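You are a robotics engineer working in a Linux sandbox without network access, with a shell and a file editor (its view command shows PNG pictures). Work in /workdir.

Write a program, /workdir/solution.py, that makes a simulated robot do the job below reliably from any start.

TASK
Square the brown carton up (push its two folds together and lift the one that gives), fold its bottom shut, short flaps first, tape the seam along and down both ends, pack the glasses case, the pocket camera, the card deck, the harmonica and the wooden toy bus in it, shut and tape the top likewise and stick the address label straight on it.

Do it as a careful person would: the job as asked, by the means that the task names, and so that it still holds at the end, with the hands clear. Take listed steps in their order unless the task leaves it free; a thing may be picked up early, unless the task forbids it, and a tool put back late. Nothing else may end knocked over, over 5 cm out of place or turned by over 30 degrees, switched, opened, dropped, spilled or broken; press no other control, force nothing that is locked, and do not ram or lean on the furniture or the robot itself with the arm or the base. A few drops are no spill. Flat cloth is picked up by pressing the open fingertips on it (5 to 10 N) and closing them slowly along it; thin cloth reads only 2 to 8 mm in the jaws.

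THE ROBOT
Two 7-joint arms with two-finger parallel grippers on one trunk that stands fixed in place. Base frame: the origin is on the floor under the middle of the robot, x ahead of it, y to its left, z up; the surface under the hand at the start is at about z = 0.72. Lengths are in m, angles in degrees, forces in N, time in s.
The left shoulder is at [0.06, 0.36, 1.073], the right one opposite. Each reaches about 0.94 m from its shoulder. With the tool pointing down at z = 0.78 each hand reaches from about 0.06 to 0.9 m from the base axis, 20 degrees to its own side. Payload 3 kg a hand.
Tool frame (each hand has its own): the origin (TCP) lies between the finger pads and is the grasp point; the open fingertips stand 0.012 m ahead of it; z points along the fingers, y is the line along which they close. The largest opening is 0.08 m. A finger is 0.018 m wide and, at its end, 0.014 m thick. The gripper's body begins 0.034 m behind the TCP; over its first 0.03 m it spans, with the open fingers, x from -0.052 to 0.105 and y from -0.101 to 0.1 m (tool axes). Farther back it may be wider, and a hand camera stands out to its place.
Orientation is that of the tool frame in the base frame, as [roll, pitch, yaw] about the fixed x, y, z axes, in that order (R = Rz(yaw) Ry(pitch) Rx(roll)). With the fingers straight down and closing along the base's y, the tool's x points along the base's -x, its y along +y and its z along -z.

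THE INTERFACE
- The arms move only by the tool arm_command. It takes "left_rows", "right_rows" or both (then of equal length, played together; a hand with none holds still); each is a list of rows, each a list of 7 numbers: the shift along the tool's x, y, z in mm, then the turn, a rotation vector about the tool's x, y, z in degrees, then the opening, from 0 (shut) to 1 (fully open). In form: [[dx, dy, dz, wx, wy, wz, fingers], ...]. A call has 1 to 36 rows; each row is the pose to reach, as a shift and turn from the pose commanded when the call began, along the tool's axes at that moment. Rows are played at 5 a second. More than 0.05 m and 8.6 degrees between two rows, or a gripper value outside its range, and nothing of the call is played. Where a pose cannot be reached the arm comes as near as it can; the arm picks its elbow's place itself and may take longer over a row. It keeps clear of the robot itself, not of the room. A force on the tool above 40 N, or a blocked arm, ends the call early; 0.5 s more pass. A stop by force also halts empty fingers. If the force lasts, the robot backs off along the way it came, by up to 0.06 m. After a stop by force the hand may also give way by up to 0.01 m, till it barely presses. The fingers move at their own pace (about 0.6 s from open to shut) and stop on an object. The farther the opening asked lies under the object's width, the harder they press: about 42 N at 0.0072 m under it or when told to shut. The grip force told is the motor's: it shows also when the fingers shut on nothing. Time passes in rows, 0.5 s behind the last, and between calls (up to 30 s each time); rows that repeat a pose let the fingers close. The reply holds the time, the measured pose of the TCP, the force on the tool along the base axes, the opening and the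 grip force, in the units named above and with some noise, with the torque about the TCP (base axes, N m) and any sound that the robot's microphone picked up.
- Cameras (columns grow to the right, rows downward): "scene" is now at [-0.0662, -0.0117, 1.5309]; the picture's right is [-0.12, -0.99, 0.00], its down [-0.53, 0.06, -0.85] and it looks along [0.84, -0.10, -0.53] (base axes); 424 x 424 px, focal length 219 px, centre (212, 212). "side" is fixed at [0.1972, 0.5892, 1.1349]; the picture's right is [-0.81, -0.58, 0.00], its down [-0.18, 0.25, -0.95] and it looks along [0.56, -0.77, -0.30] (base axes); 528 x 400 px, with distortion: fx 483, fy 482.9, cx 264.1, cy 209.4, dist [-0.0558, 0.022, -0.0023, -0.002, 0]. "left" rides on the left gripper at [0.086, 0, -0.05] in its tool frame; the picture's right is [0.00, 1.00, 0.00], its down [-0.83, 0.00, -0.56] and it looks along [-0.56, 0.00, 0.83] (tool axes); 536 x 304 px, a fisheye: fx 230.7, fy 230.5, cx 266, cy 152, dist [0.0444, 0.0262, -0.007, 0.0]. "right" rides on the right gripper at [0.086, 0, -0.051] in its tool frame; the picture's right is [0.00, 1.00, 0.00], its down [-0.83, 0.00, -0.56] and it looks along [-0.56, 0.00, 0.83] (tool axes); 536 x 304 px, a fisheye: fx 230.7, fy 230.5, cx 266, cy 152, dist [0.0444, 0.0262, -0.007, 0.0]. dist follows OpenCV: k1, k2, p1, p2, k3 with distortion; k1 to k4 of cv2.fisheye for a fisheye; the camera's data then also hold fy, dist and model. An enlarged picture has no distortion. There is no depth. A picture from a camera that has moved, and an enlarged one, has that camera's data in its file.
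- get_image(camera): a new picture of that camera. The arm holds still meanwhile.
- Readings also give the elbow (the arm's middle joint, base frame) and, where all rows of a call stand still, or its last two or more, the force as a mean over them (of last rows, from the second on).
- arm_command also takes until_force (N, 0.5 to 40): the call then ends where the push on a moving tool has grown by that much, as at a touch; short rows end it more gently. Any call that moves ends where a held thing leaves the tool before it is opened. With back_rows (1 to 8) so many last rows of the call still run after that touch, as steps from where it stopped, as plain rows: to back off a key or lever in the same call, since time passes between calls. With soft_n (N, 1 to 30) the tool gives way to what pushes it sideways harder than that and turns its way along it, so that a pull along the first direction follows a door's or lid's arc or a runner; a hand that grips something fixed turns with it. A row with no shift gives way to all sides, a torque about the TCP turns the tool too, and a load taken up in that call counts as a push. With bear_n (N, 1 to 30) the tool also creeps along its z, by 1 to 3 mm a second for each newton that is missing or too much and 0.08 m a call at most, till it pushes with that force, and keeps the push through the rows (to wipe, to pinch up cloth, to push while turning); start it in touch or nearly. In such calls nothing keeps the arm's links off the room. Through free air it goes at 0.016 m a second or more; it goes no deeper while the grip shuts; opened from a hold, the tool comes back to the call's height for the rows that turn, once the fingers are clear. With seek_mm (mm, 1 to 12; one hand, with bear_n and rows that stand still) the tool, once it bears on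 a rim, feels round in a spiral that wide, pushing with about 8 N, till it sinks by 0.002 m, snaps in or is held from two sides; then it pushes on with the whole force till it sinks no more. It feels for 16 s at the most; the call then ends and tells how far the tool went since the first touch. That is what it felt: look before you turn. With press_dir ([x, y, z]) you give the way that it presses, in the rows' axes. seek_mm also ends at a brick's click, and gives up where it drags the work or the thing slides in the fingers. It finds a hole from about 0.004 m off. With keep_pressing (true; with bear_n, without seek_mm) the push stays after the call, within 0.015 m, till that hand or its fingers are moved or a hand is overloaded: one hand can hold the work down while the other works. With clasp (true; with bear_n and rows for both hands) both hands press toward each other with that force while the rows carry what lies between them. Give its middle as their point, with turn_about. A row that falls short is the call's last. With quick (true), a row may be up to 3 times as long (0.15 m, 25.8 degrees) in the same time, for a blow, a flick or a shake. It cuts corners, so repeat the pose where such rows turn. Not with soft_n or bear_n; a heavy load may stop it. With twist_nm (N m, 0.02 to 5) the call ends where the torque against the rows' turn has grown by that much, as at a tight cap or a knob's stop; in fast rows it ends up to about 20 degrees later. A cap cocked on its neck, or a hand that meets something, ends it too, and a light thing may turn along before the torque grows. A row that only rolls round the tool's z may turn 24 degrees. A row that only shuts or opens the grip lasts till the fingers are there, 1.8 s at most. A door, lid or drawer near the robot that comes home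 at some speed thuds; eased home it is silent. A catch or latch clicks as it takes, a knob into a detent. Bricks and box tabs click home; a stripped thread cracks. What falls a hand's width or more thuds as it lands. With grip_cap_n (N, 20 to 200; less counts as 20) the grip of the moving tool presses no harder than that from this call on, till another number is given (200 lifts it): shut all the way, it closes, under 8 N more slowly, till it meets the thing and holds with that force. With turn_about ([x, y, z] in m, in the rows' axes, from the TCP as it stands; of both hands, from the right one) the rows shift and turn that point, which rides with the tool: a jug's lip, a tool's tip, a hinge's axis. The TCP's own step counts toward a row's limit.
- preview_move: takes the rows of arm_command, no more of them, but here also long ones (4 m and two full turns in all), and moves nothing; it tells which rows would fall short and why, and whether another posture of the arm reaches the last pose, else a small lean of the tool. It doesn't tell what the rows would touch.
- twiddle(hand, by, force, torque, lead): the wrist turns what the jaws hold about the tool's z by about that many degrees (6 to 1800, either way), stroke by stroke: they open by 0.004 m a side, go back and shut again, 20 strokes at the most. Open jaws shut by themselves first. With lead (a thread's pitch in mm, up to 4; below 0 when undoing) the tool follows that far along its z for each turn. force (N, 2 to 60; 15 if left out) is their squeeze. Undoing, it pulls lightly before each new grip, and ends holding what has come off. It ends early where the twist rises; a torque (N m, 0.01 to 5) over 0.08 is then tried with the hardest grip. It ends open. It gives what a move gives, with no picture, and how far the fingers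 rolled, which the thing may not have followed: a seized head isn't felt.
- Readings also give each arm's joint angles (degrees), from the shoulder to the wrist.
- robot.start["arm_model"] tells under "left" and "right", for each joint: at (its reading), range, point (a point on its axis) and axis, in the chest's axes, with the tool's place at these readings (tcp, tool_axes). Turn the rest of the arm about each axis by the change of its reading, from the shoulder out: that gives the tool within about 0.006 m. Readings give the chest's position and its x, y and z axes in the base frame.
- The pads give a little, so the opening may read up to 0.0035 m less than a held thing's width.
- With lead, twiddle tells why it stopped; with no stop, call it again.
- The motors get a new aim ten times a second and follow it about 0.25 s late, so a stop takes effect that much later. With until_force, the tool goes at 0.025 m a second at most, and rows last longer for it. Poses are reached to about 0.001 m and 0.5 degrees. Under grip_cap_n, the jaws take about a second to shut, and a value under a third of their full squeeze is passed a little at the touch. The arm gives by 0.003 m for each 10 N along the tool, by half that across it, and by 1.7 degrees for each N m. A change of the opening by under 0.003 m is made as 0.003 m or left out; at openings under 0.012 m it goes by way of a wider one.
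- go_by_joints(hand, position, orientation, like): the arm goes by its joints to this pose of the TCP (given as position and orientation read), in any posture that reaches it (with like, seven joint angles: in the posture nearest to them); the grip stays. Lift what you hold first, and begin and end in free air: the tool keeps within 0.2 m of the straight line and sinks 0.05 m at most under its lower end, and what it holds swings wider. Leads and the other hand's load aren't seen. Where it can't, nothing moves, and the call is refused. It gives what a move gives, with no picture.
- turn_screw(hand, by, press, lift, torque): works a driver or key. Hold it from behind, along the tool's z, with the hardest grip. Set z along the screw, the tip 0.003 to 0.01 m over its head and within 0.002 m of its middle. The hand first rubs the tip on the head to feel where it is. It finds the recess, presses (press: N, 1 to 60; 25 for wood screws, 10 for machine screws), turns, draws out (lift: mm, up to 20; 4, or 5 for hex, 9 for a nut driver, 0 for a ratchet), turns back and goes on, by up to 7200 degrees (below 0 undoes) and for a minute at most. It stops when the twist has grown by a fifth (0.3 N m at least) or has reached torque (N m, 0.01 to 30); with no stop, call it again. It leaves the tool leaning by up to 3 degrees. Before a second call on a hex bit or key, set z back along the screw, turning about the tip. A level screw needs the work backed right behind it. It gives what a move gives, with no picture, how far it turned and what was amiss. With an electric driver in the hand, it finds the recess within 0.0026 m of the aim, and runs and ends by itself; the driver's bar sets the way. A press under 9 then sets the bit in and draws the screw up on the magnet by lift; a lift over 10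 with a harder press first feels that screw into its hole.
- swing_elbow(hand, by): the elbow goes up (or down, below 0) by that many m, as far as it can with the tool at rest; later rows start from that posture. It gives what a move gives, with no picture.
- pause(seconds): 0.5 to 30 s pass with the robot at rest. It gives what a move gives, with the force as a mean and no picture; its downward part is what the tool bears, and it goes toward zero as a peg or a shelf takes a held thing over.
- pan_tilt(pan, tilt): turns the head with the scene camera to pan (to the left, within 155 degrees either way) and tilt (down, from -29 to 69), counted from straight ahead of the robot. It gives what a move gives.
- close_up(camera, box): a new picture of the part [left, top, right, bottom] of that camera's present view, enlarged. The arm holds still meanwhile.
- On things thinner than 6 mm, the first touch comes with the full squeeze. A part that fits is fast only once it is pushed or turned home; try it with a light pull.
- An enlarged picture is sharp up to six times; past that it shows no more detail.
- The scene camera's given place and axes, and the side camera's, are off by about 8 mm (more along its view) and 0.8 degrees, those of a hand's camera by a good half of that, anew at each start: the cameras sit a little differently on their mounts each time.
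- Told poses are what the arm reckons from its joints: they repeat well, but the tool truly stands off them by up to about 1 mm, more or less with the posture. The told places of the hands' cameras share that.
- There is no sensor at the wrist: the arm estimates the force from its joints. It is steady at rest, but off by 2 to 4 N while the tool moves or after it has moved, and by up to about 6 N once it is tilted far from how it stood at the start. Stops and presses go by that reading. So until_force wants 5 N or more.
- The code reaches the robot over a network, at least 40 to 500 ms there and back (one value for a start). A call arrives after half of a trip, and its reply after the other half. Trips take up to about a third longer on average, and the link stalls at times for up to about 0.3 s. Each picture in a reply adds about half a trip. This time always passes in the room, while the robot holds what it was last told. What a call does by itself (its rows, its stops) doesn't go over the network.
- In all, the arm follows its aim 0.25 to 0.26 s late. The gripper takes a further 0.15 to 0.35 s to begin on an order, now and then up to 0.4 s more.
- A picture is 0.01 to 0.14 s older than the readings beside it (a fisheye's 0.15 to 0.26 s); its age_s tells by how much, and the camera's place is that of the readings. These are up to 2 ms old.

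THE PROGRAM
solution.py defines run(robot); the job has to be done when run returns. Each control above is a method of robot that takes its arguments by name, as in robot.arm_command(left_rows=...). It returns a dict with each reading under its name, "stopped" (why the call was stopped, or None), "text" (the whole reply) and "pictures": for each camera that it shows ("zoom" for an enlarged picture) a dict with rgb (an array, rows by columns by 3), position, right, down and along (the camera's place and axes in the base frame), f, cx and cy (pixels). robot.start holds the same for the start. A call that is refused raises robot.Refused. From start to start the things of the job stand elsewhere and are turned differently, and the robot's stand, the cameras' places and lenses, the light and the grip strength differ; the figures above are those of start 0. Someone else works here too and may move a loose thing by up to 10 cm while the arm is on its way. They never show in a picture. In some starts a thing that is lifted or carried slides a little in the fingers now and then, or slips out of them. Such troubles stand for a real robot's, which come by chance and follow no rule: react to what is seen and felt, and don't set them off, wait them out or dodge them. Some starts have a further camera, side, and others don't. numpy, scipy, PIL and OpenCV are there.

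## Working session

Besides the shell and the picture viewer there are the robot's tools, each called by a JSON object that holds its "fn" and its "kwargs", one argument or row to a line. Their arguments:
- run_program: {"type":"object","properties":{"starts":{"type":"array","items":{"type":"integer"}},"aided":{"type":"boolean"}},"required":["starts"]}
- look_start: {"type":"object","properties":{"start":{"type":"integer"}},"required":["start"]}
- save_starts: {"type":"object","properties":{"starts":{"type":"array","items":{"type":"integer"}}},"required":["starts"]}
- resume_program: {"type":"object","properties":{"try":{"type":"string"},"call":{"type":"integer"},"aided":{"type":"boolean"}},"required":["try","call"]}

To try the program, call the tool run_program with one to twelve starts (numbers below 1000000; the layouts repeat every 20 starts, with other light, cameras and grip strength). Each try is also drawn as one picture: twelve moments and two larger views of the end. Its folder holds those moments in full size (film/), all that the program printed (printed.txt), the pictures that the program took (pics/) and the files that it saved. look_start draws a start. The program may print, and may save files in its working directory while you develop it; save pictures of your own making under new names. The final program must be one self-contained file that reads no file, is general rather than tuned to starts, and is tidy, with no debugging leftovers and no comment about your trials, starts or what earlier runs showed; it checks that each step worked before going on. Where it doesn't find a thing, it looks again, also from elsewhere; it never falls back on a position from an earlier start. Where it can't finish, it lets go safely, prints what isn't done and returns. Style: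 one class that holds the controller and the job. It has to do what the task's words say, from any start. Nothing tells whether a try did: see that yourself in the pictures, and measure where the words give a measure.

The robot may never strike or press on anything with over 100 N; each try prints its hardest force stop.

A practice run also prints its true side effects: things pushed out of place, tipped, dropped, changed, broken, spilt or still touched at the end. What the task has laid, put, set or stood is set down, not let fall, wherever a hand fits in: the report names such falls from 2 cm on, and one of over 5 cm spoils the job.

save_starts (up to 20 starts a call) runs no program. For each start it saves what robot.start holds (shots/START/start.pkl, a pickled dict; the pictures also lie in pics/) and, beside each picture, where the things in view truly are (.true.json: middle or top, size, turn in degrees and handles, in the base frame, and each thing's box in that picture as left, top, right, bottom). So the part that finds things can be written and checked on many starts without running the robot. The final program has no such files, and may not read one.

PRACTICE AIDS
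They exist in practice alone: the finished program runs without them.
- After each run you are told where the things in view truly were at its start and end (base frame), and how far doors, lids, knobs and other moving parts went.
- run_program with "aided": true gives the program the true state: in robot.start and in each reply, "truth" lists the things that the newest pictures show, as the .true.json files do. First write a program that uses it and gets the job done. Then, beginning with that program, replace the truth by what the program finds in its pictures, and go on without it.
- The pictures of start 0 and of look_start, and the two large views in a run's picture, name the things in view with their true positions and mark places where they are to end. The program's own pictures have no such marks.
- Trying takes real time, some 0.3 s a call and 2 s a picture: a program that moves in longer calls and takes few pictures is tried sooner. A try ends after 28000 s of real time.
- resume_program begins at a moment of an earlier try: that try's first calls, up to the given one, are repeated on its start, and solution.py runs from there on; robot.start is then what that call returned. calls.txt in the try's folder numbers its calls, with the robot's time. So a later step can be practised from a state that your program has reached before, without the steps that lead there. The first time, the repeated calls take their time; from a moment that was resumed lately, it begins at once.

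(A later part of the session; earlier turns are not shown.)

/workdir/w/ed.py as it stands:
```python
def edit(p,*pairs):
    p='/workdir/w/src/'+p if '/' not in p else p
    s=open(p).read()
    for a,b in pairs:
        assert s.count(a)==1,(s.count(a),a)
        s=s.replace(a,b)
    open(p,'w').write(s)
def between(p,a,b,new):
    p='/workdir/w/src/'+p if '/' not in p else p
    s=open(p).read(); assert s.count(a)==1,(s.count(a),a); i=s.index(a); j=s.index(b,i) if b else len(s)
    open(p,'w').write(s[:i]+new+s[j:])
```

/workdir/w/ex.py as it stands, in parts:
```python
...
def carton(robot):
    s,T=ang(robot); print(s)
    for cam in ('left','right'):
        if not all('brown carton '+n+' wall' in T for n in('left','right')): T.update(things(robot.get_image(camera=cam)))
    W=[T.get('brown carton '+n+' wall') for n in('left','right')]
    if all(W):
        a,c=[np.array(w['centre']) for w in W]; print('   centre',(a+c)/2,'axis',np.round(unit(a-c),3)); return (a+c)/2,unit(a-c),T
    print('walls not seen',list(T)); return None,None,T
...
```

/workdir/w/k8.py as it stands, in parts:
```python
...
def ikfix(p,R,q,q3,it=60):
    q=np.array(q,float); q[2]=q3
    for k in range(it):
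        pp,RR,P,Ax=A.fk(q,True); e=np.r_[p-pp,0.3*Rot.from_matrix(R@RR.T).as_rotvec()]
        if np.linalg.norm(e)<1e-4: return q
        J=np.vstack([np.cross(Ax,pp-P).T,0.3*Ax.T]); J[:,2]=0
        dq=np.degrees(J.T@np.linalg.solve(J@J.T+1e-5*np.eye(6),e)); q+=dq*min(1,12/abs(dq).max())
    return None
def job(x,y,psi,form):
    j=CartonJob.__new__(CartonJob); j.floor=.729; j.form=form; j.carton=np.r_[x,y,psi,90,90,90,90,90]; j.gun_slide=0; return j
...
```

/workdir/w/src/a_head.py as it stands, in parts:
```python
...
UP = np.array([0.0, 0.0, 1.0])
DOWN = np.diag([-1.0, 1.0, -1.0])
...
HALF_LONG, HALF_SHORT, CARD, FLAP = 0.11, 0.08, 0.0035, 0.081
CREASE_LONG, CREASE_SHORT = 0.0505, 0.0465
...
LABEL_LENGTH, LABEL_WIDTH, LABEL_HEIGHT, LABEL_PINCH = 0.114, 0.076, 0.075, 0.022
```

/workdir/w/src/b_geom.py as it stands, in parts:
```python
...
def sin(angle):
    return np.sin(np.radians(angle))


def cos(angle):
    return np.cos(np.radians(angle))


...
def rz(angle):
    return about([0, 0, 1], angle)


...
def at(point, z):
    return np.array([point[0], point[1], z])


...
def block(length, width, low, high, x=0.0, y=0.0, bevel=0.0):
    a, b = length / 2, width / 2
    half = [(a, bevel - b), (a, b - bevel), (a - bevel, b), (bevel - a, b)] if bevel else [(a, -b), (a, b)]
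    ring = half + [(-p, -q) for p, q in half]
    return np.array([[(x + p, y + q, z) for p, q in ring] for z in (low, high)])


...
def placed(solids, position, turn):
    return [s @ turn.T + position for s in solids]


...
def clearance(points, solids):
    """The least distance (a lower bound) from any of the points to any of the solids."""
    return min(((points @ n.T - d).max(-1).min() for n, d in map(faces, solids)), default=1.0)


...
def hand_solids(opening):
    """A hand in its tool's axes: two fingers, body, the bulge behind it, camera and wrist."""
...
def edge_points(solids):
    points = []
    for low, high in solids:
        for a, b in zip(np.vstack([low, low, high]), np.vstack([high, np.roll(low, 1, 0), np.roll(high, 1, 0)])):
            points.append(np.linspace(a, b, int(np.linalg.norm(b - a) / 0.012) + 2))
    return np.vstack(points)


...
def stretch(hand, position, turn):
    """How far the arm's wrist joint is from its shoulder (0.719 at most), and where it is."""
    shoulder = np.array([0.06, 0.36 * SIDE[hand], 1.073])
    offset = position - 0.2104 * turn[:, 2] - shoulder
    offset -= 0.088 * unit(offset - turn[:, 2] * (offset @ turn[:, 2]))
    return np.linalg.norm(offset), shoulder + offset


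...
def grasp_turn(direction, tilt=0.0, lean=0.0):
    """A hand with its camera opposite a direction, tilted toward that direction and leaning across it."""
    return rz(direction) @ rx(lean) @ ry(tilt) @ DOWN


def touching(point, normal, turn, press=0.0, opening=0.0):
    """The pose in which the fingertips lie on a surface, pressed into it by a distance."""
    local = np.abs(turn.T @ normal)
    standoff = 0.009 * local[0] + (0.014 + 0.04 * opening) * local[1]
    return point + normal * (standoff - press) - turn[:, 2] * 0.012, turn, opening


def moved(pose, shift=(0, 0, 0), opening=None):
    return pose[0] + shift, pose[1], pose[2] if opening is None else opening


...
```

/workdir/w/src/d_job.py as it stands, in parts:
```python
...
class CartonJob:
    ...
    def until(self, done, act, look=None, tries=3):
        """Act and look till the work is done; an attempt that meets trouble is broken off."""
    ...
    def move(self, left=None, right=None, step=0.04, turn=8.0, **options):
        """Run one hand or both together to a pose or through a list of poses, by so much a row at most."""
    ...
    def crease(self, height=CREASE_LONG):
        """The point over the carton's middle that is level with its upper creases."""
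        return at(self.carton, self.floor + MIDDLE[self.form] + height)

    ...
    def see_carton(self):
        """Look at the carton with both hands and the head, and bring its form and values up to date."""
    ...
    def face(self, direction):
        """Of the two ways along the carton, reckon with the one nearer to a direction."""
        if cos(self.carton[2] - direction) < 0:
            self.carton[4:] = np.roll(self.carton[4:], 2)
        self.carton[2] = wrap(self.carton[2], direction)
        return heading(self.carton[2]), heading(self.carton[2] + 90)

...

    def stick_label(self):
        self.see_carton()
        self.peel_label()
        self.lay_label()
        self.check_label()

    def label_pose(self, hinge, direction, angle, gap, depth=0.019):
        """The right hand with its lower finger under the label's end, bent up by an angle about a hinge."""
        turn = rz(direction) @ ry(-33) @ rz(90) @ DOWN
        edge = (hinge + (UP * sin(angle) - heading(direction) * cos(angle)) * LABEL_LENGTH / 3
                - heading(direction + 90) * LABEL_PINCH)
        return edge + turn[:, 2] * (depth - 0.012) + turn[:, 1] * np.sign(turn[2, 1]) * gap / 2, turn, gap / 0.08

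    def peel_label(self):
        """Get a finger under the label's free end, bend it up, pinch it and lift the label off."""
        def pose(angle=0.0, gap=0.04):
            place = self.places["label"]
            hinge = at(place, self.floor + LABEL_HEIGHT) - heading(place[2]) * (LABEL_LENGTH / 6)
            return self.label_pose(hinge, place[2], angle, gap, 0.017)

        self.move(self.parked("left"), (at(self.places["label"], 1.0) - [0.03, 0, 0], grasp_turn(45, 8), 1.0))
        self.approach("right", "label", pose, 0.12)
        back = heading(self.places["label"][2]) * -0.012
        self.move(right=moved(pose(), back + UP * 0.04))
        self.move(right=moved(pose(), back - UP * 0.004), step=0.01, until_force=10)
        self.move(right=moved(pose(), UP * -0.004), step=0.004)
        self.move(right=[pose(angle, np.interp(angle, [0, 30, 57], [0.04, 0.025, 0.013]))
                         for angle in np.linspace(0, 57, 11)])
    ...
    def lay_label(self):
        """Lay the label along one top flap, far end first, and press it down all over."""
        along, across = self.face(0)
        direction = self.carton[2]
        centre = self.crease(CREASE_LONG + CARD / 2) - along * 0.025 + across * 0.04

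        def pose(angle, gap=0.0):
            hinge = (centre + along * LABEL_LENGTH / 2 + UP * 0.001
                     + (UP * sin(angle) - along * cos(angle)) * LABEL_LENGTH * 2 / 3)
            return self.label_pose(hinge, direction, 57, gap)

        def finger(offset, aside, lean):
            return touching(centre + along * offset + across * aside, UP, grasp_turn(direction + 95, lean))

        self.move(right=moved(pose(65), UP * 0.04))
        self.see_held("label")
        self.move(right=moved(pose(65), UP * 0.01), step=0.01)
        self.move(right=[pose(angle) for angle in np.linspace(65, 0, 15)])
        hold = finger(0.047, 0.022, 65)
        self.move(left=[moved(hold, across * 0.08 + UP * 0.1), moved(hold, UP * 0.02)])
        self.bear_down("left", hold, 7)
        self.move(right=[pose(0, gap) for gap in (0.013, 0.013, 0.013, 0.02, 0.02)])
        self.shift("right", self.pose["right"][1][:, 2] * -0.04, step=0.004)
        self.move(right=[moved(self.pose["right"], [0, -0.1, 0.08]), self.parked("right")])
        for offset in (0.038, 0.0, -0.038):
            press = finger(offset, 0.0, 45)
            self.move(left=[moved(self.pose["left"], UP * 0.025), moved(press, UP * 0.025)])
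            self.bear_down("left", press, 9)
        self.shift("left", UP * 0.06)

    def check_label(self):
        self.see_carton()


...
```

```bash
cd /workdir; cat w/dev.py w/mk.py w/lib.py w/ed.py w/t13.py w/lg.sh
```

```text
# ======================================================================= development wrapper
import pickle, base64, time, traceback
np.set_printoptions(precision=4, suppress=True, linewidth=200)
NAMES = {'toy bus': 'wooden toy bus', 'tape gun': 'red tape gun', 'label': 'address label'}
LOG = open('log.txt', 'w')
def log(*a): print(*a, file=LOG, flush=True)
def things(t):
    t = t or []; t = t['things'] if isinstance(t, dict) else t
    return {x['name']: x for x in t}
class Spy:
    def __init__(s, robot, calls): s.r, s.start, s.Refused, s.calls, s.truth, s.pic = robot, robot.start, robot.Refused, calls, {}, None
    def __getattr__(s, name):
        def call(**k):
            try: r = getattr(s.r, name)(**k)
            except s.Refused as e: log('REFUSED', name, e); raise
            s.calls += 1
            if r.get('pictures'): s.truth = things(r.get('truth')); s.pic = list(r['pictures'].values())[0]; log(s.calls, name, k.get('camera')); return r
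            who = [f.name for f in traceback.extract_stack()[:-1] if f.name not in ('play', 'move', 'move_hand', 'move_together', 'shift', 'wait', 'set_fingers', 'call', '<lambda>')][-1]
            o = '%d %s%s t=%.0f' % (s.calls, who, ':wait' if name == 'pause' else '', r.get('t', -1))
            for h in HANDS:
                if h + '_position' in r and (h + '_rows' in k or name == 'pause' or k.get('hand') == h):
                    o += ' |%s p%s F%s g%.4f' % (h[0], np.round(r[h + '_position'], 4), np.round(r[h + '_contact_force'], 0), r[h + '_finger_gap'])
                    if who in ('roll_gun', 'bear_down'): o += ' T%s' % np.round(r[h + '_torque'], 2)
                    if name != 'pause': o += ' q' + ','.join('%d' % q for q in r[h + '_joint angles'])
            extra = [l for l in r['text'].split('\n') if l and not l.startswith(('t:', 'left_', 'right_', 'chest', 'head pan', 'left joints allow', 'right joints allow', 'stops so far', 'hardest press'))]
            log(o + (' ## ' + ' / '.join(extra)[:260] if extra else ''))
            return r
        return call
def true_place(T, name):
    t = T.get(NAMES.get(name, name))
    if not t: return None
    c, yaw = np.array(t['centre']), t['yaw']
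    if name == 'tape gun': yaw = wrap(yaw); c = c + rz(yaw) @ [-.048, -.017, 0]
    elif name == 'label': yaw = wrap(yaw, 0, 90)
    else: yaw = wrap(yaw + 90 * (t['size'][0] < t['size'][1]), 90)
    return np.array([c[0], c[1], yaw])
def true_carton(T, expected, floor):
    g = lambda n: np.array(T['brown carton' + n]['centre']) if 'brown carton' + n in T else None
    F, B, L, R = g(''), g(' back wall'), g(' left wall'), g(' right wall')
    walls = [T[k] for k in ('brown carton left wall', 'brown carton right wall', 'brown carton back wall') if k in T]
    corner = walls[0]['now'] if walls else 90
    if F is None or (B is None and (L is None or R is None)): log('   truth incomplete', [k for k in T if 'carton' in k]); return None, None
    c = (F + B) / 2 if B is not None else (L + R) / 2
    yaw = T['brown carton']['yaw']
    if F[2] < floor + 0.02: return 'lying', np.r_[c[:2], wrap(yaw + 90), corner, 0, 0, 0, 0]
    form = 'inverted' if c[2] > floor + 0.09 else 'upright'
    az = wrap(np.degrees(np.arctan2(*(L - R)[1::-1])) if L is not None and R is not None else yaw, expected[2])
    v = np.r_[c[:2], az, 90, expected[4:]]
    if B is not None:
        d = (B - F) @ rz(az); v[3] = wrap(np.degrees(np.arctan2(d[1], d[0])), 90)
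    for n, t in T.items():
        if 'flap' in n and 'carton' in n and 'now' in t and t['pivot'][2] > c[2]:
            d = (np.array(t['pivot']) - c) @ rz(az)
            v[4 + ((1 if d[0] < 0 else 3) if ('left' in n or 'right' in n) else (0 if d[1] > 0 else 2))] = t['now']
    return form, v
class Dev(CartonJob):
    def __init__(s, robot):
        spy = Spy(robot, CALLS)
        if STATE: s.__dict__.update(pickle.loads(base64.b64decode(STATE))); s.robot = spy
        else: super().__init__(spy); s.serial = 0
        if s.scene is not None: s.scene['green'] = np.zeros(s.scene['shape'], np.float32)
        s.stage = ''
    def steps(s):
        def wrapped(k, name, step):
            def go():
                s.stage = k; log('=====', k, name, 'calls', s.robot.calls)
                d = {a: b for a, b in s.__dict__.items() if a != 'robot'}; d['reading'] = {a: b for a, b in s.reading.items() if a not in ('pictures', 'truth', 'arm_model')}
                if s.scene is not None: d['scene'] = dict(s.scene, rgb=None, green=None, shape=s.scene['green'].shape, blind=[])
                pickle.dump((s.robot.calls, d), open('state_%02d.pkl' % k, 'wb'))
                step()
            return go
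        return [(n, wrapped(k, n, f)) for k, (n, f) in enumerate(super().steps()) if FIRST <= k <= LAST]
    def look(s, camera, centre=None, size=None):
        v = super().look(camera, centre, size); v['truth'] = s.robot.truth; v['call'] = s.robot.calls; v['hands'] = {h: s.measured(h) for h in HANDS}; return v
    def keep(s, tag, views, **k):
        s.serial += 1
        pickle.dump(dict(tag=tag, stage=s.stage, floor=s.floor, form=s.form, carton=s.carton, places=s.places, board=s.board, packed=s.packed,
                         views=[dict(v, rgb=v['rgb'].astype(np.uint8), green=None) for v in views], **k), open('v%03d_%s.pkl' % (s.serial, tag), 'wb'))
        T = {}
        for v in views: T.update(v['truth'])
        return T
    def study(s, views):
        s.keep('survey', views); t = time.process_time(); super().study(views); log('   floor %.4f board' % s.floor, s.board, 'carton', s.carton[:3], '%.1fs' % (time.process_time() - t))
    def touch_floor(s):
        a = s.floor; super().touch_floor(); log('   floor %.4f -> %.4f' % (a, s.floor))
    def find(s, name, views, centre, reach):
        T = {}
        for v in views: T.update(v['truth'])
        if len(views) < 3: s.keep('find', views, name=name, centre=centre, reach=reach)
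        t = true_place(T, name)
        if 'things' in TRUE:
            if t is not None: s.places[name] = t
            log('   true', name, t); return name in s.places
        ok = super().find(name, views, centre, reach); p = s.places.get(name)
        log('   found' if ok else '   NOT FOUND', name, p, 'ERR', None if t is None or p is None else np.round([*(p - t)[:2] * 1e3, wrap((p - t)[2])], 1)); return ok
    def judge_carton(s, views):
        T = s.keep('carton', views); form, v = true_carton(T, s.carton, s.floor) if T else (None, None)
        if 'carton' in TRUE:
            if form: s.form, s.carton = form, v
            log('   true carton', form, v)
        else:
            t = time.process_time(); super().judge_carton(views)
            if form: v = true_carton(T, s.carton, s.floor)[1]
            log('   seen carton', s.form, s.carton, 'ERR', form, None if v is None else np.round((s.carton - v) * [1e3, 1e3, 1, 1, 1, 1, 1, 1], 1), '%.1fs' % (time.process_time() - t))
    def report(s, T, *names):
        for n in names:
            t = T.get(NAMES.get(n, n))
            if t: log('   truth', n, t['centre'], 'yaw', t['yaw'], 'tilt', t['tilt'], t.get('foot_top_z'))
    def see_gun(s):
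        v = super().see_gun(); t = s.keep('gun', [v]).get('red tape gun'); p, R, _ = s.measured('right')
        if t: log('   gun in hand', np.round((np.array(t['centre']) - p) @ R @ grasp_turn(0, -20).T * 1e3), 'slide %.4f' % s.gun_slide)
        return v
    def check_tape(s):
        v = super().check_tape(); T = s.keep('tape', v); log('   sounds', s.sounds[-20:], [k for k in T if 'tape' in k]); return v
    def see_held(s, name):
        v = super().see_held(name); s.report(s.keep('held', [v], name=name), name); return v
    def see_inside(s):
        v = super().see_inside(); s.report(s.keep('inside', [v]), 'brown carton', *s.packed); return v
    def check_label(s):
        super().check_label(); s.report(s.robot.truth, 'label', 'brown carton')
def run(robot):
    try: Dev(robot).run()
    except Exception: log(traceback.format_exc()); raise
#!/usr/bin/env python
"""mk.py [-t carton,things] [-r run stage] [-l last] [-f]  builds solution.py"""
import argparse,glob,pickle,base64
a=argparse.ArgumentParser(); a.add_argument('-t',default=''); a.add_argument('-r',nargs=2); a.add_argument('-l',type=int,default=99); a.add_argument('-f',action='store_true'); a.add_argument('-x'); a=a.parse_args()
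src=''.join(open(f).read() for f in sorted(glob.glob('/workdir/w/src/[a-d]_*.py')))
if not a.f:
    state,calls,first='',0,0
    if a.r:
        first=int(a.r[1]); calls,d=pickle.load(open(f'/workdir/runs/{a.r[0]}/state_{first:02d}.pkl','rb')); state=base64.b64encode(pickle.dumps(d)).decode(); print('resume',a.r[0],'call',calls)
    src+=f'\nTRUE={a.t.split(",")!r}; FIRST={first}; LAST={a.l}; CALLS={calls}\nSTATE={state!r}\n'+open('/workdir/w/dev.py').read()+(open(a.x).read() if a.x else '')
open('/workdir/solution.py','w').write(src); compile(src,'solution.py','exec')
import pickle,glob,sys,time,warnings
warnings.filterwarnings('ignore')
for _f in sorted(glob.glob('/workdir/w/src/[a-d]_*.py')): exec(compile(open(_f).read(),_f,'exec'))
np.set_printoptions(precision=4,suppress=True,linewidth=180)
def things(t):
    t=t or []; t=t['things'] if isinstance(t,dict) else t
    return {x['name']:x for x in t}
def draw(view,solids,others=(),s=2,crop=None,g=0.8,polarity=1,plain=0.3):
    im=cv2.resize((255*(view['rgb']/255)**g).astype(np.uint8),None,fx=s,fy=s,interpolation=cv2.INTER_CUBIC)
    L=outline(view,solids,others)
    if len(L['points']):
        px=(project(view,L['points'])+0.5)*s-0.5
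        for p in px: cv2.circle(im,tuple(int(x) for x in np.round(p)),1,(0,255,255),-1)
        if crop:
            lo=np.maximum(px.min(0)-crop,0).astype(int); hi=(px.max(0)+crop).astype(int); im=im[lo[1]:hi[1],lo[0]:hi[0]]
    return im
def sheet(ims,cols,w=None,out='/workdir/w/v.png'):
    if w: ims=[cv2.resize(i,None,fx=w/max(i.shape[:2]),fy=w/max(i.shape[:2]),interpolation=cv2.INTER_AREA) for i in ims]
    rows=[ims[i:i+cols] for i in range(0,len(ims),cols)]
    R=[np.hstack([np.pad(i,((0,max(j.shape[0] for j in r)-i.shape[0]+2),(0,2),(0,0))) for i in r]) for r in rows]
    W=max(r.shape[1] for r in R); M=np.vstack([np.pad(r,((0,0),(0,W-r.shape[1]),(0,0))) for r in R]); cv2.imwrite(out,M[...,::-1]); print(M.shape)
def ortho(view,c,reach,z,cell=0.0005,tick=0.01,g=0.8):
    grid,P=plan_of([view],c,reach,z,lambda v:v['green'],cell); im=lookup(view['rgb'],project(view,grid)); im=np.ascontiguousarray((255*(im/255)**g).astype(np.uint8)[::-1,::-1])
    H,W=im.shape[:2]; x1,y1=grid[-1,-1,:2]
    for x in np.arange(-40,41)*tick:
        for y in np.arange(-60,61)*tick:
            r,k=int(round((x1-c[0]-x)/cell)),int(round((y1-c[1]-y)/cell))
            if 0<=r<H and 0<=k<W:
                im[r,k]=(0,255,255)
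                if round(x/tick)%5==0 and round(y/tick)%5==0: cv2.circle(im,(k,r),2,(255,0,255),-1)
    return im
def load(f):
    D=pickle.load(open(f,'rb'))
    for v in D['views']:
        v['green']=make_view(v['camera'],dict(rgb=v['rgb'],position=v['eye'],right=v['axes'][:,0],down=v['axes'][:,1],along=v['axes'][:,2],f=1,cx=0,cy=0))['green']; v['rgb']=v['rgb'].astype(np.float32)
    D['T']={}
    for v in D['views']: D['T'].update(v['truth'])
    D['file']=f.split('runs/')[-1]
    return D
def log(*a): pass
exec('NAMES ='+open('/workdir/w/dev.py').read().split('NAMES =')[1].split('\n')[0])
exec('def true_place'+open('/workdir/w/dev.py').read().split('def true_place')[1].split('class Dev')[0])
def edit(p,*pairs):
    p='/workdir/w/src/'+p if '/' not in p else p
    s=open(p).read()
    for a,b in pairs:
        assert s.count(a)==1,(s.count(a),a)
        s=s.replace(a,b)
    open(p,'w').write(s)
def between(p,a,b,new):
    p='/workdir/w/src/'+p if '/' not in p else p
    s=open(p).read(); assert s.count(a)==1,(s.count(a),a); i=s.index(a); j=s.index(b,i) if b else len(s)
    open(p,'w').write(s[:i]+new+s[j:])
exec(open('/workdir/w/lib.py').read())
from multiprocessing import Pool
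def one(f):
    D=load(f); out=[]; fl=D['floor']; V=D['views']
    if D['tag']=='survey':
        board,fl,carton,err,share=calibrate(V,D['board'],fl); V=[corrected(v,err[v['camera']]) for v in V[1:]]; S=carton_body('lying',carton,fl)
        jobs=[(n,board,(.26,.55)) for n in [*GOODS,'tape gun','label']]
    else: S=carton_body(D['form'],D['carton'],fl); jobs=[(D['name'],D['centre'],D['reach'])]
    for n,c,r in jobs:
        t=true_place(D['T'],n); t0=time.process_time(); p,share,score=find_thing(V,n,c,r,fl,S)
        if t is not None: out.append((n,D['tag']+str(len(V)),share,score,np.array([*(p-t)[:2]*1e3,wrap((p-t)[2])]),D['file'],time.process_time()-t0))
    return out
if __name__=='__main__':
    R=sum(Pool(2).map(one,sys.argv[1:]),[]); pickle.dump(R,open('/tmp/R3.pkl','wb'))
    for k in sorted({r[:2] for r in R}):
        S=[r for r in R if r[:2]==k]; G=[r for r in S if np.hypot(*r[4][:2])<12]; E=np.array([r[4] for r in G] or [[0,0,0]])
        print(*k,len(S),'share %.2f score %.2f'%(min([r[2] for r in G]+[9]),min([r[3] for r in G]+[9])),'mean',np.round(E.mean(0),1),'max',np.round(abs(E).max(0),1),'BAD',[(r[5],round(r[2],2),round(r[3],2)) for r in S if np.hypot(*r[4][:2])>=12][:2],'%.1fs'%S[0][6])
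#!/bin/bash
# lg.sh RUNDIR pattern : compact log lines
grep -E "$2" /workdir/runs/$1/log.txt | grep -v ":wait" | sed -E 's/ t=[0-9]+//; s/\[ +/[/g; s/ +/ /g; s/\. / /g; s/\.\]/]/g; s/0\.([0-9]{3})[0-9]* /.\1 /g; s/; the commanded pose.*//' | cut -c1-${3:-170}
```

```bash
cd /workdir; ls runs/079_start17 | head -80; ls runs/076_start5 | head -60; ls shots | head -30
```

```text
calls.txt
film
film.png
log.txt
pics
printed.txt
solution.py
state_04.pkl
state_05.pkl
state_06.pkl
state_07.pkl
state_08.pkl
state_09.pkl
state_10.pkl
state_11.pkl
state_12.pkl
state_13.pkl
state_14.pkl
state_15.pkl
state_16.pkl
state_17.pkl
state_18.pkl
state_19.pkl
v006_carton.pkl
v007_carton.pkl
v008_find.pkl
v009_find.pkl
v010_find.pkl
v011_gun.pkl
v012_gun.pkl
v013_gun.pkl
v014_tape.pkl
v015_carton.pkl
v016_carton.pkl
v017_carton.pkl
v018_carton.pkl
v019_find.pkl
v020_find.pkl
v021_find.pkl
v022_find.pkl
v023_find.pkl
v024_find.pkl
v025_held.pkl
v026_inside.pkl
v027_carton.pkl
v028_find.pkl
v029_find.pkl
v030_find.pkl
v031_find.pkl
v032_find.pkl
v033_find.pkl
v034_held.pkl
v035_inside.pkl
v036_carton.pkl
v037_find.pkl
v038_find.pkl
v039_find.pkl
v040_find.pkl
v041_find.pkl
v042_find.pkl
v043_held.pkl
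v044_inside.pkl
v045_carton.pkl
v046_find.pkl
v047_find.pkl
v048_find.pkl
v049_held.pkl
v050_inside.pkl
v051_carton.pkl
v052_find.pkl
v053_find.pkl
v054_find.pkl
v055_held.pkl
v056_inside.pkl
v057_carton.pkl
v058_carton.pkl
v059_carton.pkl
v060_carton.pkl
v061_find.pkl
v062_find.pkl
calls.txt
film
film.png
log.txt
pics
printed.txt
solution.py
state_00.pkl
state_01.pkl
state_02.pkl
state_03.pkl
state_04.pkl
state_05.pkl
state_06.pkl
v001_survey.pkl
v002_carton.pkl
v003_carton.pkl
v004_carton.pkl
v005_carton.pkl
v006_carton.pkl
v007_carton.pkl
v008_find.pkl
v009_find.pkl
v010_find.pkl
v011_gun.pkl
v012_gun.pkl
0
1
10
11
12
13
14
15
16
17
18
19
2
3
4
5
6
7
8
9
```

View /workdir/start0/pics/000_scene.png

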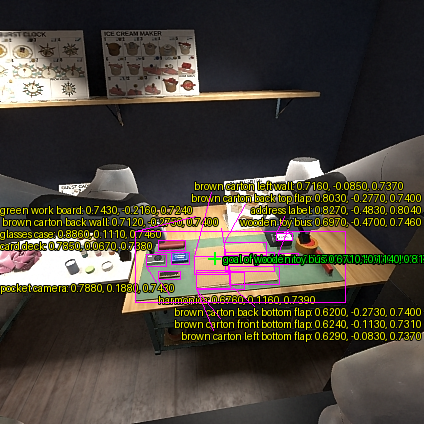

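```bash
cd /workdir; cat runs/079_start17/printed.txt | tail -20; awk '/===== 19/,0' runs/079_start17/log.txt | cut -c1-260 | tail -40; cat w/k8.py | head -60
```

```text
Gave up (left hand out of reach, approached as far as the arm can: row 24 (row 24: the arm is stretched; short by 0.038 m and 0.0 degrees)). Not done: stick the label on; take the hands away.
===== 19 stick the label on calls 508
509 see_carton t=990 |l p[ 0.6723 -0.0198  1.0126] F[1. 2. 0.] g0.0799 q35,34,-4,77,2,68,-59 |r p[ 0.6716 -0.3597  1.0128] F[-1.  1.  0.] g0.0799 q1,13,-1,109,0,56,-90
510 settle:wait t=991 |l p[ 0.6715 -0.0192  1.0127] F[ 1.  2. -1.] g0.0799 |r p[ 0.6716 -0.3604  1.0122] F[-1.  1.  0.] g0.0799
511 get_image left
512 get_image right
513 close_up scene
   true carton upright [  0.6915  -0.1905 -23.4679  88.6196  90.3     90.      90.2     90.    ]
514 peel_label t=994 |l p[0.5406 0.2796 1.0995] F[ 0.  3. -0.] g0.0799 q26,-12,-15,127,-3,64,-17 |r p[ 0.7974 -0.5042  1.    ] F[-1.  0.  1.] g0.0799 q-3,47,-11,57,1,80,-56
515 approach:wait t=996 |l p[0.5407 0.2796 1.0994] F[ 0.  3. -0.] g0.0799 |r p[ 0.7974 -0.5042  0.9999] F[-1. -0.  1.] g0.0799
516 get_image right
   true label [ 0.827 -0.504  0.   ]
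517 approach t=998 |r p[ 0.7573 -0.5263  0.9218] F[-3.  1.  2.] g0.0400 q-24,31,13,111,14,6,-119
518 approach:wait t=999 |l p[0.5406 0.2797 1.0994] F[ 0.  3. -0.] g0.0799 |r p[ 0.7571 -0.5265  0.9211] F[-2.  2.  2.] g0.0400
519 get_image right
   true label [ 0.827 -0.504  0.   ]
   true label [ 0.827 -0.504  0.   ]
520 peel_label t=1001 |r p[ 0.7778 -0.527   0.8509] F[-2.  0.  2.] g0.0400 q-23,42,12,104,12,2,-119
521 peel_label t=1003 |r p[ 0.7777 -0.5269  0.8068] F[-2.  1.  1.] g0.0400 q-24,48,13,102,11,-1,-119
522 peel_label t=1004 |r p[ 0.7894 -0.5261  0.807 ] F[-3.  2.  0.] g0.0400 q-22,49,12,99,11,0,-118
523 peel_label t=1007 |r p[ 0.7958 -0.5261  0.8354] F[-2.  2.  1.] g0.0126 q-21,46,10,99,13,3,-119
524 peel_label t=1009 |r p[ 0.7904 -0.5269  0.8323] F[1. 1. 1.] g0.0004 q-22,46,11,100,13,2,-119
525 peel_label t=1011 |r p[ 0.7897 -0.5265  0.8718] F[-1.  0.  2.] g0.0004 q-21,41,10,102,13,5,-118
526 peel_label t=1014 |r p[ 0.7598 -0.5263  0.992 ] F[-2.  1.  0.] g0.0004 q-23,24,11,110,12,14,-116
527 lay_label t=1017 |r p[ 0.6832 -0.1673  0.9699] F[-1.  0.  1.] g0.0004 q57,21,-40,120,-26,20,-21
528 see_held:wait t=1018 |l p[0.5405 0.2792 1.0996] F[1. 4. 0.] g0.0799 |r p[ 0.683  -0.1672  0.9694] F[-1.  1.  1.] g0.0004
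529 get_image right
   truth label [0.711, -0.155, 0.921] yaw -108.0 tilt 65 [0.869, 0.974]
530 lay_label t=1019 |r p[ 0.6833 -0.1669  0.9394] F[0. 0. 1.] g0.0004 q56,25,-39,120,-25,17,-20
531 lay_label t=1023 |r p[ 0.6429 -0.1495  0.8615] F[-2.  0.  4.] g0.0004 q62,33,-42,125,-28,7,-9
532 lay_label t=1030 |l p[ 0.7485 -0.1078  0.8931] F[ 1.  3. -2.] g0.0000 q8,88,58,29,6,70,83 ## left hand out of reach, approached as far as the arm can: row 24 (row 24: the arm is stretched; short by 0.038 m and 0.0 degrees)
533 back_off t=1032 |l p[ 0.7486 -0.1078  0.8933] F[ 1.  3. -2.] g0.0101 q8,88,58,29,6,70,83
534 back_off t=1034 |l p[ 0.7598 -0.0731  0.911 ] F[-0.  2. -3.] g0.0101 q0,86,64,38,0,69,85
535 back_off t=1036 |l p[ 0.7601 -0.0727  0.9734] F[ 1.  3. -1.] g0.0101 q-2,80,64,42,2,69,88
536 back_off t=1038 |r p[ 0.6428 -0.1496  0.8602] F[-2. -0.  1.] g0.0104 q61,33,-41,125,-28,8,-10
537 back_off t=1039 |r p[ 0.6226 -0.1416  0.8936] F[-3. -0.  0.] g0.0104 q67,27,-45,128,-30,11,-9
538 back_off t=1041 |r p[ 0.6229 -0.1416  0.9729] F[-1.  2.  2.] g0.0104 q73,15,-51,128,-32,22,-13
import sys
sys.path.insert(0,'/workdir/w')
from kin import ARM,Rot
exec(open('/workdir/w/lib.py').read())
A=ARM['right']
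def ikfix(p,R,q,q3,it=60):
    q=np.array(q,float); q[2]=q3
    for k in range(it):
        pp,RR,P,Ax=A.fk(q,True); e=np.r_[p-pp,0.3*Rot.from_matrix(R@RR.T).as_rotvec()]
        if np.linalg.norm(e)<1e-4: return q
        J=np.vstack([np.cross(Ax,pp-P).T,0.3*Ax.T]); J[:,2]=0
        dq=np.degrees(J.T@np.linalg.solve(J@J.T+1e-5*np.eye(6),e)); q+=dq*min(1,12/abs(dq).max())
    return None
def job(x,y,psi,form):
    j=CartonJob.__new__(CartonJob); j.floor=.729; j.form=form; j.carton=np.r_[x,y,psi,90,90,90,90,90]; j.gun_slide=0; return j
if __name__=='__main__':
  for form in('inverted','upright'):
    for (x,y,psi) in[(.703,-.168,-25),(.703,-.168,-17),(.703,-.168,-10),(.703,-.168,0),(.703,-.21,-17),(.703,-.25,-17),(.703,-.21,-10),(.703,-.25,-10),(.73,-.25,-17),(.73,-.25,-10)]:
        j=job(x,y,psi,form); s='%s %.3f %.3f %d: '%(form[:3],x,y,psi)
        for key in[(.131,0,-68,0),(.121,-.007,-70,-5)]:
            p,R,_=j.gun_pose(*key)
            for q3 in(0,25):
                q=ikfix(p,R,[13,-14,21,160,160,55,-56],q3); s+=' None' if q is None else ' [%d %d|%d %d %d]'%(q[0],q[1],q[3],q[4],q[5])
        s+=' far '+' '.join('%.3f'%stretch('right',*j.gun_pose(-.135,-.05,t,3)[:2])[0] for t in(20,10))
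        print(s)
```

View /workdir/runs/079_start17/film.png

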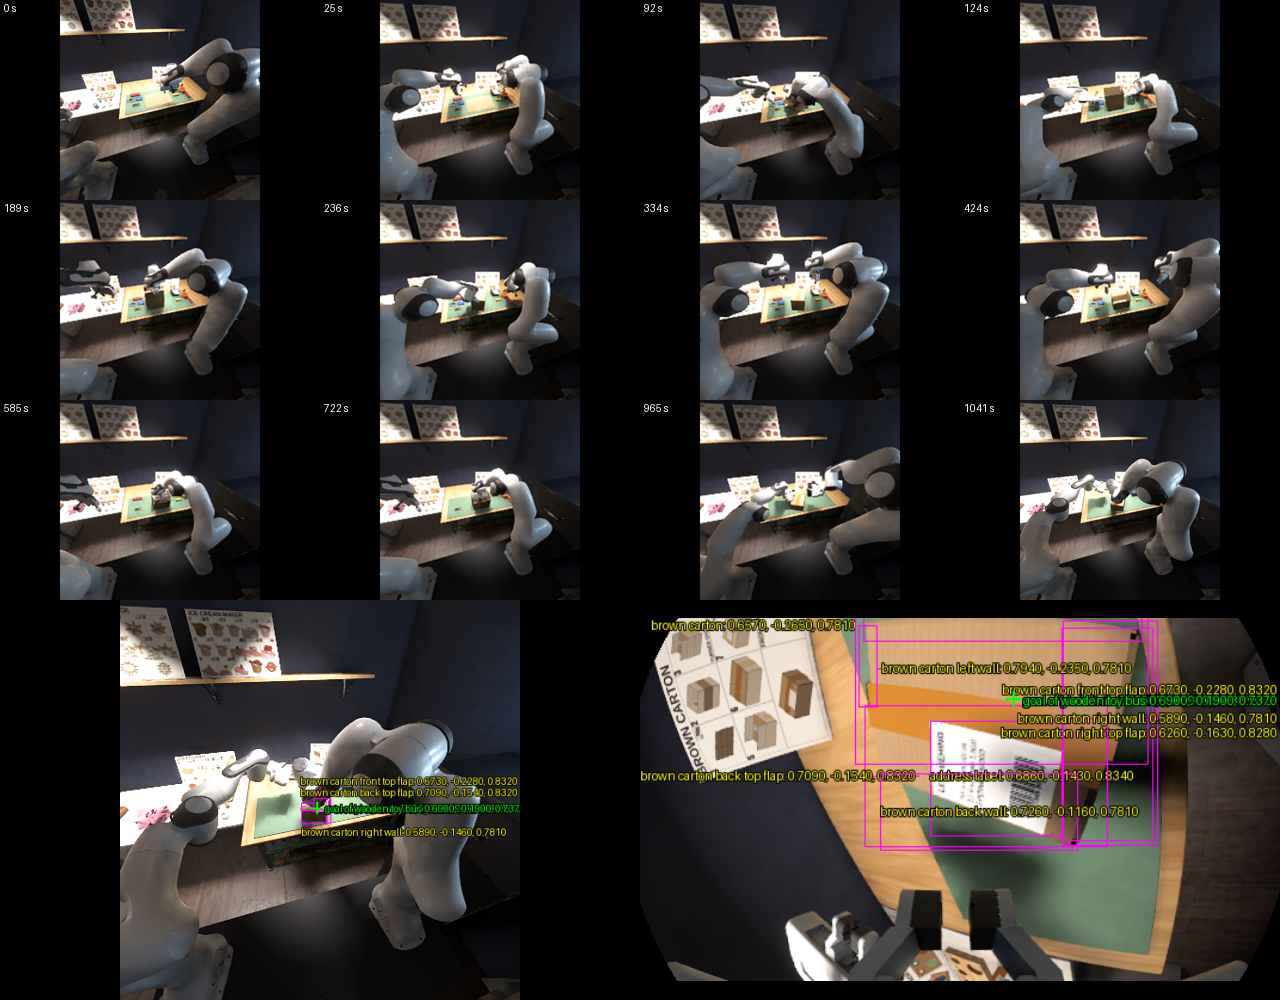

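```bash
cd /workdir
cat > /tmp/e1.py <<'EOF'
exec(open('/workdir/w/ed.py').read())
between('d_job.py','    def stick_label(self):','    def label_pose(','''    def stick_label(self):
        self.see_carton()
        self.until(lambda: stretch("left", *self.label_finger(0.042, 0.024, 65)[:2])[0] < 0.703, self.push_parcel)
        self.peel_label()
        self.lay_label()
        self.check_label()

    def push_parcel(self):
        """Push the parcel toward the left arm, with the right hand's fingers spread on its side."""
        across = self.face(0)[1]
        side = at(self.carton, self.floor + 0.08) - across * (HALF_SHORT + CARD + 0.009), rz(self.carton[2] + 90) @ DOWN, 1.0
        self.move(right=moved(side, UP * 0.08 - across * 0.015))
        self.move(right=moved(side, across * -0.015), step=0.02, until_force=10)
        self.move(right=moved(side, across * 0.04), step=0.005)
        self.move(right=[moved(side, across * 0.025), moved(side, across * 0.02 + UP * 0.08)], step=0.02)
        self.carton[:2] += across[:2] * 0.04

    def label_centre(self):
        along, across = self.face(0)
        return self.crease(CREASE_LONG + CARD / 2) - along * 0.025 + across * 0.04

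    def label_finger(self, offset, aside, lean):
        """The left fingertips on the laid label, so far from its middle."""
        along, across = self.face(0)
        return touching(self.label_centre() + along * offset + across * aside, UP, grasp_turn(self.carton[2] + 95, lean))

''')
edit('d_job.py',
('''        direction = self.carton[2]
        centre = self.crease(CREASE_LONG + CARD / 2) - along * 0.025 + across * 0.04

''','''        centre = self.label_centre()

'''),
('''            return self.label_pose(hinge, direction, 57, gap)

        def finger(offset, aside, lean):
            return touching(centre + along * offset + across * aside, UP, grasp_turn(direction + 95, lean))
''','''            return self.label_pose(hinge, self.carton[2], 57, gap)
'''),
('hold = finger(0.047, 0.022, 65)','hold = self.label_finger(0.042, 0.024, 65)'),
('press = finger(offset, 0.0, 45)','press = self.label_finger(offset, 0.0, 45)'))
EOF
python /tmp/e1.py; cat > /tmp/k.py <<'EOF'
exec(open('/workdir/w/k8.py').read().split("if __name__")[0])
for c in [(.6915,-.1905,-23.5),(.6915+.016,-.1905+.037,-23.5),(.70,-.2,-25),(.68,-.175,-20)]:
    j=job(*c,'upright'); h=j.label_finger(.042,.024,65); al,ac=j.face(0)
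    print(c,[round(stretch('left',*p[:2])[0],3) for p in [h,moved(h,ac*.08+UP*.1),moved(h,UP*.02)]+[j.label_finger(o,0,45) for o in(.038,0,-.038)]+[j.label_finger(.038,-.02,45)]])
EOF
python /tmp/k.py; python w/mk.py -t carton,things -r 079_start17 19
```

```text
(0.6915, -0.1905, -23.5) [np.float64(0.723), np.float64(0.716), np.float64(0.72), np.float64(0.717), np.float64(0.679), np.float64(0.642), np.float64(0.719)]
(0.7075, -0.1535, -23.5) [np.float64(0.724), np.float64(0.722), np.float64(0.721), np.float64(0.715), np.float64(0.677), np.float64(0.639), np.float64(0.716)]
(0.7, -0.2, -25) [np.float64(0.741), np.float64(0.736), np.float64(0.738), np.float64(0.734), np.float64(0.696), np.float64(0.658), np.float64(0.735)]
(0.68, -0.175, -20) [np.float64(0.691), np.float64(0.68), np.float64(0.688), np.float64(0.689), np.float64(0.651), np.float64(0.614), np.float64(0.692)]
resume 079_start17 call 508
```

```bash
cd /workdir; cat w/kin.py | head -60; cat > /tmp/k.py <<'EOF'
exec(open('/workdir/w/k8.py').read().split("if __name__")[0])
def rpose(j,s,gap=0,angle=0):
    al,ac=j.face(0); c=j.crease(CREASE_LONG+CARD/2)+al*s+ac*.04
    return j.label_pose(c+al*LABEL_LENGTH/2+UP*.001+(UP*sin(angle)-al*cos(angle))*LABEL_LENGTH*2/3,j.carton[2],57,gap),c
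def hs(p): return placed(hand_solids(p[2]),p[0],p[1])
def clear(a,b): return min(clearance(edge_points(hs(a)),hs(b)),clearance(edge_points(hs(b)),hs(a)))
for c in [(.6915,-.1905,-23.5),(.70,-.2,-25)]:
  j=job(*c,'upright'); al,ac=j.face(0)
  for s in(-.025,-.04,-.05):
    r,cen=rpose(j,s,.02); q=ikfix(*rpose(j,s)[0][:2],[62,33,-42,125,-28,7,-9],-42); q0=ikfix(*rpose(j,s)[0][:2],[62,33,-42,125,-28,7,-9],-20)
    R=[]
    for az in(85,95,105,115,125):
      for lean in(45,55,65,72):
        for roll in(0,90,-90,45,-45):
          for off,asd in((.047,.024),(.035,.026),(.025,.026)):
            t=grasp_turn(c[2]+az,lean)@rz(roll); p=touching(cen+al*off+ac*asd,UP,t); st=stretch('left',*p[:2])[0]
            low=min(x[...,2].min() for x in hs(p)[2:])-cen[2]
            if st<.705 and low>.004: R.append((round(clear(p,r),3),az,lean,roll,off,round(st,3),round(low,3)))
    print(c,s,np.round(q),None if q0 is None else np.round(q0)); print('  ',[tuple(map(float,x)) for x in sorted(R)[::-1][:4]])
j=job(.7035,-.1745,-15.8,'upright'); r,cen=rpose(j,-.025,.02); al,ac=j.face(0)
print('066',clear(touching(cen+al*.047+ac*.022,UP,grasp_turn(-15.8+95,65)),r), clear(touching(cen+al*.045+ac*.02,UP,grasp_turn(-15.8+105,50)),r))
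EOF
OMP_NUM_THREADS=1 python /tmp/k.py
```

```text
import numpy as np, pickle
from scipy.spatial.transform import Rotation as Rot
from base import *
ST=pickle.load(open('/workdir/shots/0/start.pkl','rb'))
CH=np.array([0,0,1.073])
def rodr(a,t):
    K=np.array([[0,-a[2],a[1]],[a[2],0,-a[0]],[-a[1],a[0],0]]); return np.eye(3)+np.sin(t)*K+(1-np.cos(t))*K@K
class Arm:
    def __init__(s,h,st=ST):
        m=st['arm_model'][h]; s.h=h
        s.q0=np.array(m['at']); s.rng=np.array(m['range']); s.pt=np.array(m['point'])+CH; s.ax=np.array([unit(a) for a in m['axis']])
        s.tcp=np.array(m['tcp'])+CH; s.R0=Rot.from_matrix(np.array(m['tool_axes']).T).as_matrix()
    def fk(s,q,full=False):
        R=np.eye(3); t=np.zeros(3); P=[];A=[]
        for i in range(7):
            P.append(R@s.pt[i]+t); A.append(R@s.ax[i])
            Q=rodr(s.ax[i],np.radians(q[i]-s.q0[i]))
            t=t+R@(s.pt[i]-Q@s.pt[i]); R=R@Q
        p=R@s.tcp+t; Rt=R@s.R0
        return (p,Rt,np.array(P),np.array(A)) if full else (p,Rt)
    def ik(s,p,R,q,it=60,margin=3,centre=0.0):
        q=np.array(q,float); lo,hi=s.rng[:,0]+margin,s.rng[:,1]-margin
        for k in range(it):
            pp,RR,P,A=s.fk(q,True)
            e=np.r_[p-pp,0.3*Rot.from_matrix(R@RR.T).as_rotvec()]
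            if np.linalg.norm(e)<2e-4 and (centre==0 or k>8): break
            J=np.vstack([np.cross(A,pp-P).T,0.3*A.T])
            w=np.ones(7)
            for _ in range(3):
                Jw=J*w; Ji=Jw.T@np.linalg.inv(Jw@Jw.T+1e-4*np.eye(6))
                dq=w*(Ji@e)
                if centre:
                    u=(q-(lo+hi)/2)/((hi-lo)/2); g=-centre*u**5
                    dq+=w*((np.eye(7)-Ji@Jw)@g)
                bad=((q<=lo+1e-6)&(dq<0))|((q>=hi-1e-6)&(dq>0))
                if not (bad&(w>0)).any(): break
                w[bad]=0
            dq=np.degrees(dq); dq*=min(1,15/max(1e-9,abs(dq).max()))
            q=np.clip(q+dq,lo,hi)
        pp,RR=s.fk(q)
        return q,np.linalg.norm(p-pp),np.degrees(np.linalg.norm(Rot.from_matrix(R@RR.T).as_rotvec()))
    def solve(s,p,R,n=12,seed=0):
        rs=np.random.RandomState(seed); out=[]
        for k in range(n):
            q0=s.q0 if k==0 else s.rng[:,0]+rs.rand(7)*(s.rng[:,1]-s.rng[:,0])
            q,ep,er=s.ik(np.array(p,float),R,q0)
            if ep<1e-3 and er<0.5: out.append(q)
        return out
    def track(s,poses,q=None,centre=0.1):
        q=s.q0 if q is None else q; out=[]
        for p,R in poses:
            q,ep,er=s.ik(np.array(p,float),R,q,centre=centre,it=25); out.append((q,ep,er))
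        return out
ARM={h:Arm(h) for h in('left','right')}
def RX(a): return Rot.from_euler('x',a,degrees=True).as_matrix()
def RY(a): return Rot.from_euler('y',a,degrees=True).as_matrix()
def RZ(a): return Rot.from_euler('z',a,degrees=True).as_matrix()
def interp(a,b,step=0.03,ang=6):
    rv=Rot.from_matrix(a[1].T@b[1]).as_rotvec(); p0,p1=np.array(a[0],float),np.array(b[0],float)
    n=max(1,int(np.ceil(max(np.linalg.norm(p1-p0)/step,np.degrees(np.linalg.norm(rv))/ang))))
(0.6915, -0.1905, -23.5) -0.025 [ 62.  33. -42. 125. -29.   8. -10.] [ 39.  27. -20. 122. -58.  17.  11.]
   [(0.0, 95.0, 45.0, 0.0, 0.025, 0.702, 0.009), (-0.003, 105.0, 45.0, 0.0, 0.047, 0.701, 0.009), (-0.004, 105.0, 45.0, 0.0, 0.035, 0.689, 0.009), (-0.007, 105.0, 45.0, 0.0, 0.025, 0.679, 0.009)]
(0.6915, -0.1905, -23.5) -0.04 [ 63.  32. -42. 127. -34.   9.  -4.] [ 40.  26. -20. 123. -60.  17.  13.]
   [(0.0, 95.0, 45.0, 0.0, 0.035, 0.697, 0.009), (0.0, 95.0, 45.0, 0.0, 0.025, 0.688, 0.009), (-0.003, 105.0, 45.0, 0.0, 0.047, 0.686, 0.009), (-0.004, 105.0, 45.0, 0.0, 0.035, 0.674, 0.009)]
(0.6915, -0.1905, -23.5) -0.05 [ 63.  31. -42. 128. -38.   9.  -1.] [ 41.  25. -20. 124. -61.  18.  15.]
   [(0.001, 85.0, 45.0, 0.0, 0.025, 0.704, 0.009), (0.0, 95.0, 45.0, 0.0, 0.035, 0.688, 0.009), (0.0, 95.0, 45.0, 0.0, 0.025, 0.678, 0.009), (-0.002, 95.0, 45.0, 0.0, 0.047, 0.7, 0.009)]
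(0.7, -0.2, -25) -0.025 [ 61.  34. -42. 124. -25.   9. -12.] [ 38.  28. -20. 120. -57.  17.  10.]
   [(-0.007, 105.0, 45.0, 0.0, 0.025, 0.696, 0.009), (-0.012, 115.0, 45.0, 0.0, 0.047, 0.696, 0.009), (-0.012, 115.0, 45.0, 0.0, 0.035, 0.684, 0.009), (-0.013, 115.0, 45.0, 0.0, 0.025, 0.675, 0.009)]
(0.7, -0.2, -25) -0.04 [ 62.  33. -42. 126. -31.   9.  -7.] [ 39.  27. -20. 122. -58.  18.  12.]
   [(0.0, 95.0, 45.0, 0.0, 0.025, 0.705, 0.009), (-0.003, 105.0, 45.0, 0.0, 0.047, 0.703, 0.009), (-0.004, 105.0, 45.0, 0.0, 0.035, 0.691, 0.009), (-0.007, 105.0, 45.0, 0.0, 0.025, 0.681, 0.009)]
(0.7, -0.2, -25) -0.05 [ 63.  32. -42. 127. -34.  10.  -3.] [ 40.  26. -20. 123. -59.  18.  14.]
   [(0.0, 95.0, 45.0, 0.0, 0.035, 0.705, 0.009), (0.0, 95.0, 45.0, 0.0, 0.025, 0.695, 0.009), (-0.003, 105.0, 45.0, 0.0, 0.047, 0.693, 0.009), (-0.004, 105.0, 45.0, 0.0, 0.035, 0.681, 0.009)]
066 0.01612354296062246 0.0005632736866904853
```

```bash
cd /workdir; cat > /tmp/k2.py <<'EOF'
exec(open('/tmp/k.py').read().split("for c in")[0])
for c in [(.6915,-.1905,-23.5),(.70,-.2,-25),(.7075,-.1535,-23.5)]:
  j=job(*c,'upright'); al,ac=j.face(0); box=placed([block(.227,.167,0,.1045)],at(c,.729),rz(c[2]))
  for s in(-.025,-.048):
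    r,cen=rpose(j,s,.02); R=[]
    for az in(85,95,105,115,125):
      for lean in(55,65,72,78):
        for roll in(0,180):
          for off,asd in((.047,.026),(.035,.026),(.025,.026)):
            t=grasp_turn(c[2]+az,lean)@rz(roll); p=touching(cen+al*off+ac*asd,UP,t); st=stretch('left',*p[:2])[0]
            if st<.706:
              low=clearance(edge_points(hs(p)[2:]),box); fl=min(x[...,2].min() for x in hs(p))-.729
              if low>.003: R.append((round(clear(p,r),3),az,lean,roll,off,round(st,3),round(low,3)))
    print(c,s); print('  ',[tuple(map(float,x)) for x in sorted(R)[::-1][:5]])
EOF
OMP_NUM_THREADS=1 python /tmp/k2.py
```

```text
(0.6915, -0.1905, -23.5) -0.025
   [(0.017, 105.0, 78.0, 180.0, 0.047, 0.702, 0.004), (0.017, 105.0, 78.0, 0.0, 0.047, 0.702, 0.004), (0.014, 105.0, 78.0, 180.0, 0.025, 0.681, 0.004), (0.014, 105.0, 78.0, 0.0, 0.025, 0.681, 0.004), (0.014, 105.0, 72.0, 180.0, 0.047, 0.699, 0.005)]
(0.6915, -0.1905, -23.5) -0.048
   [(0.024, 95.0, 78.0, 180.0, 0.025, 0.692, 0.019), (0.024, 95.0, 78.0, 0.0, 0.025, 0.692, 0.019), (0.023, 95.0, 78.0, 180.0, 0.035, 0.702, 0.019), (0.023, 95.0, 78.0, 0.0, 0.035, 0.702, 0.019), (0.02, 95.0, 72.0, 180.0, 0.025, 0.687, 0.021)]
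(0.7, -0.2, -25) -0.025
   [(0.014, 105.0, 78.0, 180.0, 0.025, 0.699, 0.004), (0.014, 105.0, 78.0, 0.0, 0.025, 0.699, 0.004), (0.012, 105.0, 72.0, 180.0, 0.025, 0.695, 0.005), (0.012, 105.0, 72.0, 0.0, 0.025, 0.695, 0.005), (0.011, 105.0, 72.0, 180.0, 0.035, 0.705, 0.005)]
(0.7, -0.2, -25) -0.048
   [(0.02, 95.0, 72.0, 180.0, 0.025, 0.706, 0.021), (0.02, 95.0, 72.0, 0.0, 0.025, 0.706, 0.021), (0.017, 105.0, 78.0, 180.0, 0.047, 0.698, 0.004), (0.017, 105.0, 78.0, 0.0, 0.047, 0.698, 0.004), (0.016, 95.0, 65.0, 180.0, 0.025, 0.701, 0.02)]
(0.7075, -0.1535, -23.5) -0.025
   [(0.017, 105.0, 78.0, 180.0, 0.047, 0.703, 0.004), (0.017, 105.0, 78.0, 0.0, 0.047, 0.703, 0.004), (0.014, 105.0, 78.0, 180.0, 0.025, 0.682, 0.004), (0.014, 105.0, 78.0, 0.0, 0.025, 0.682, 0.004), (0.014, 105.0, 72.0, 180.0, 0.047, 0.7, 0.005)]
(0.7075, -0.1535, -23.5) -0.048
   [(0.024, 95.0, 78.0, 180.0, 0.025, 0.694, 0.019), (0.024, 95.0, 78.0, 0.0, 0.025, 0.694, 0.019), (0.023, 95.0, 78.0, 180.0, 0.035, 0.704, 0.019), (0.023, 95.0, 78.0, 0.0, 0.035, 0.704, 0.019), (0.02, 95.0, 72.0, 180.0, 0.025, 0.689, 0.021)]
```

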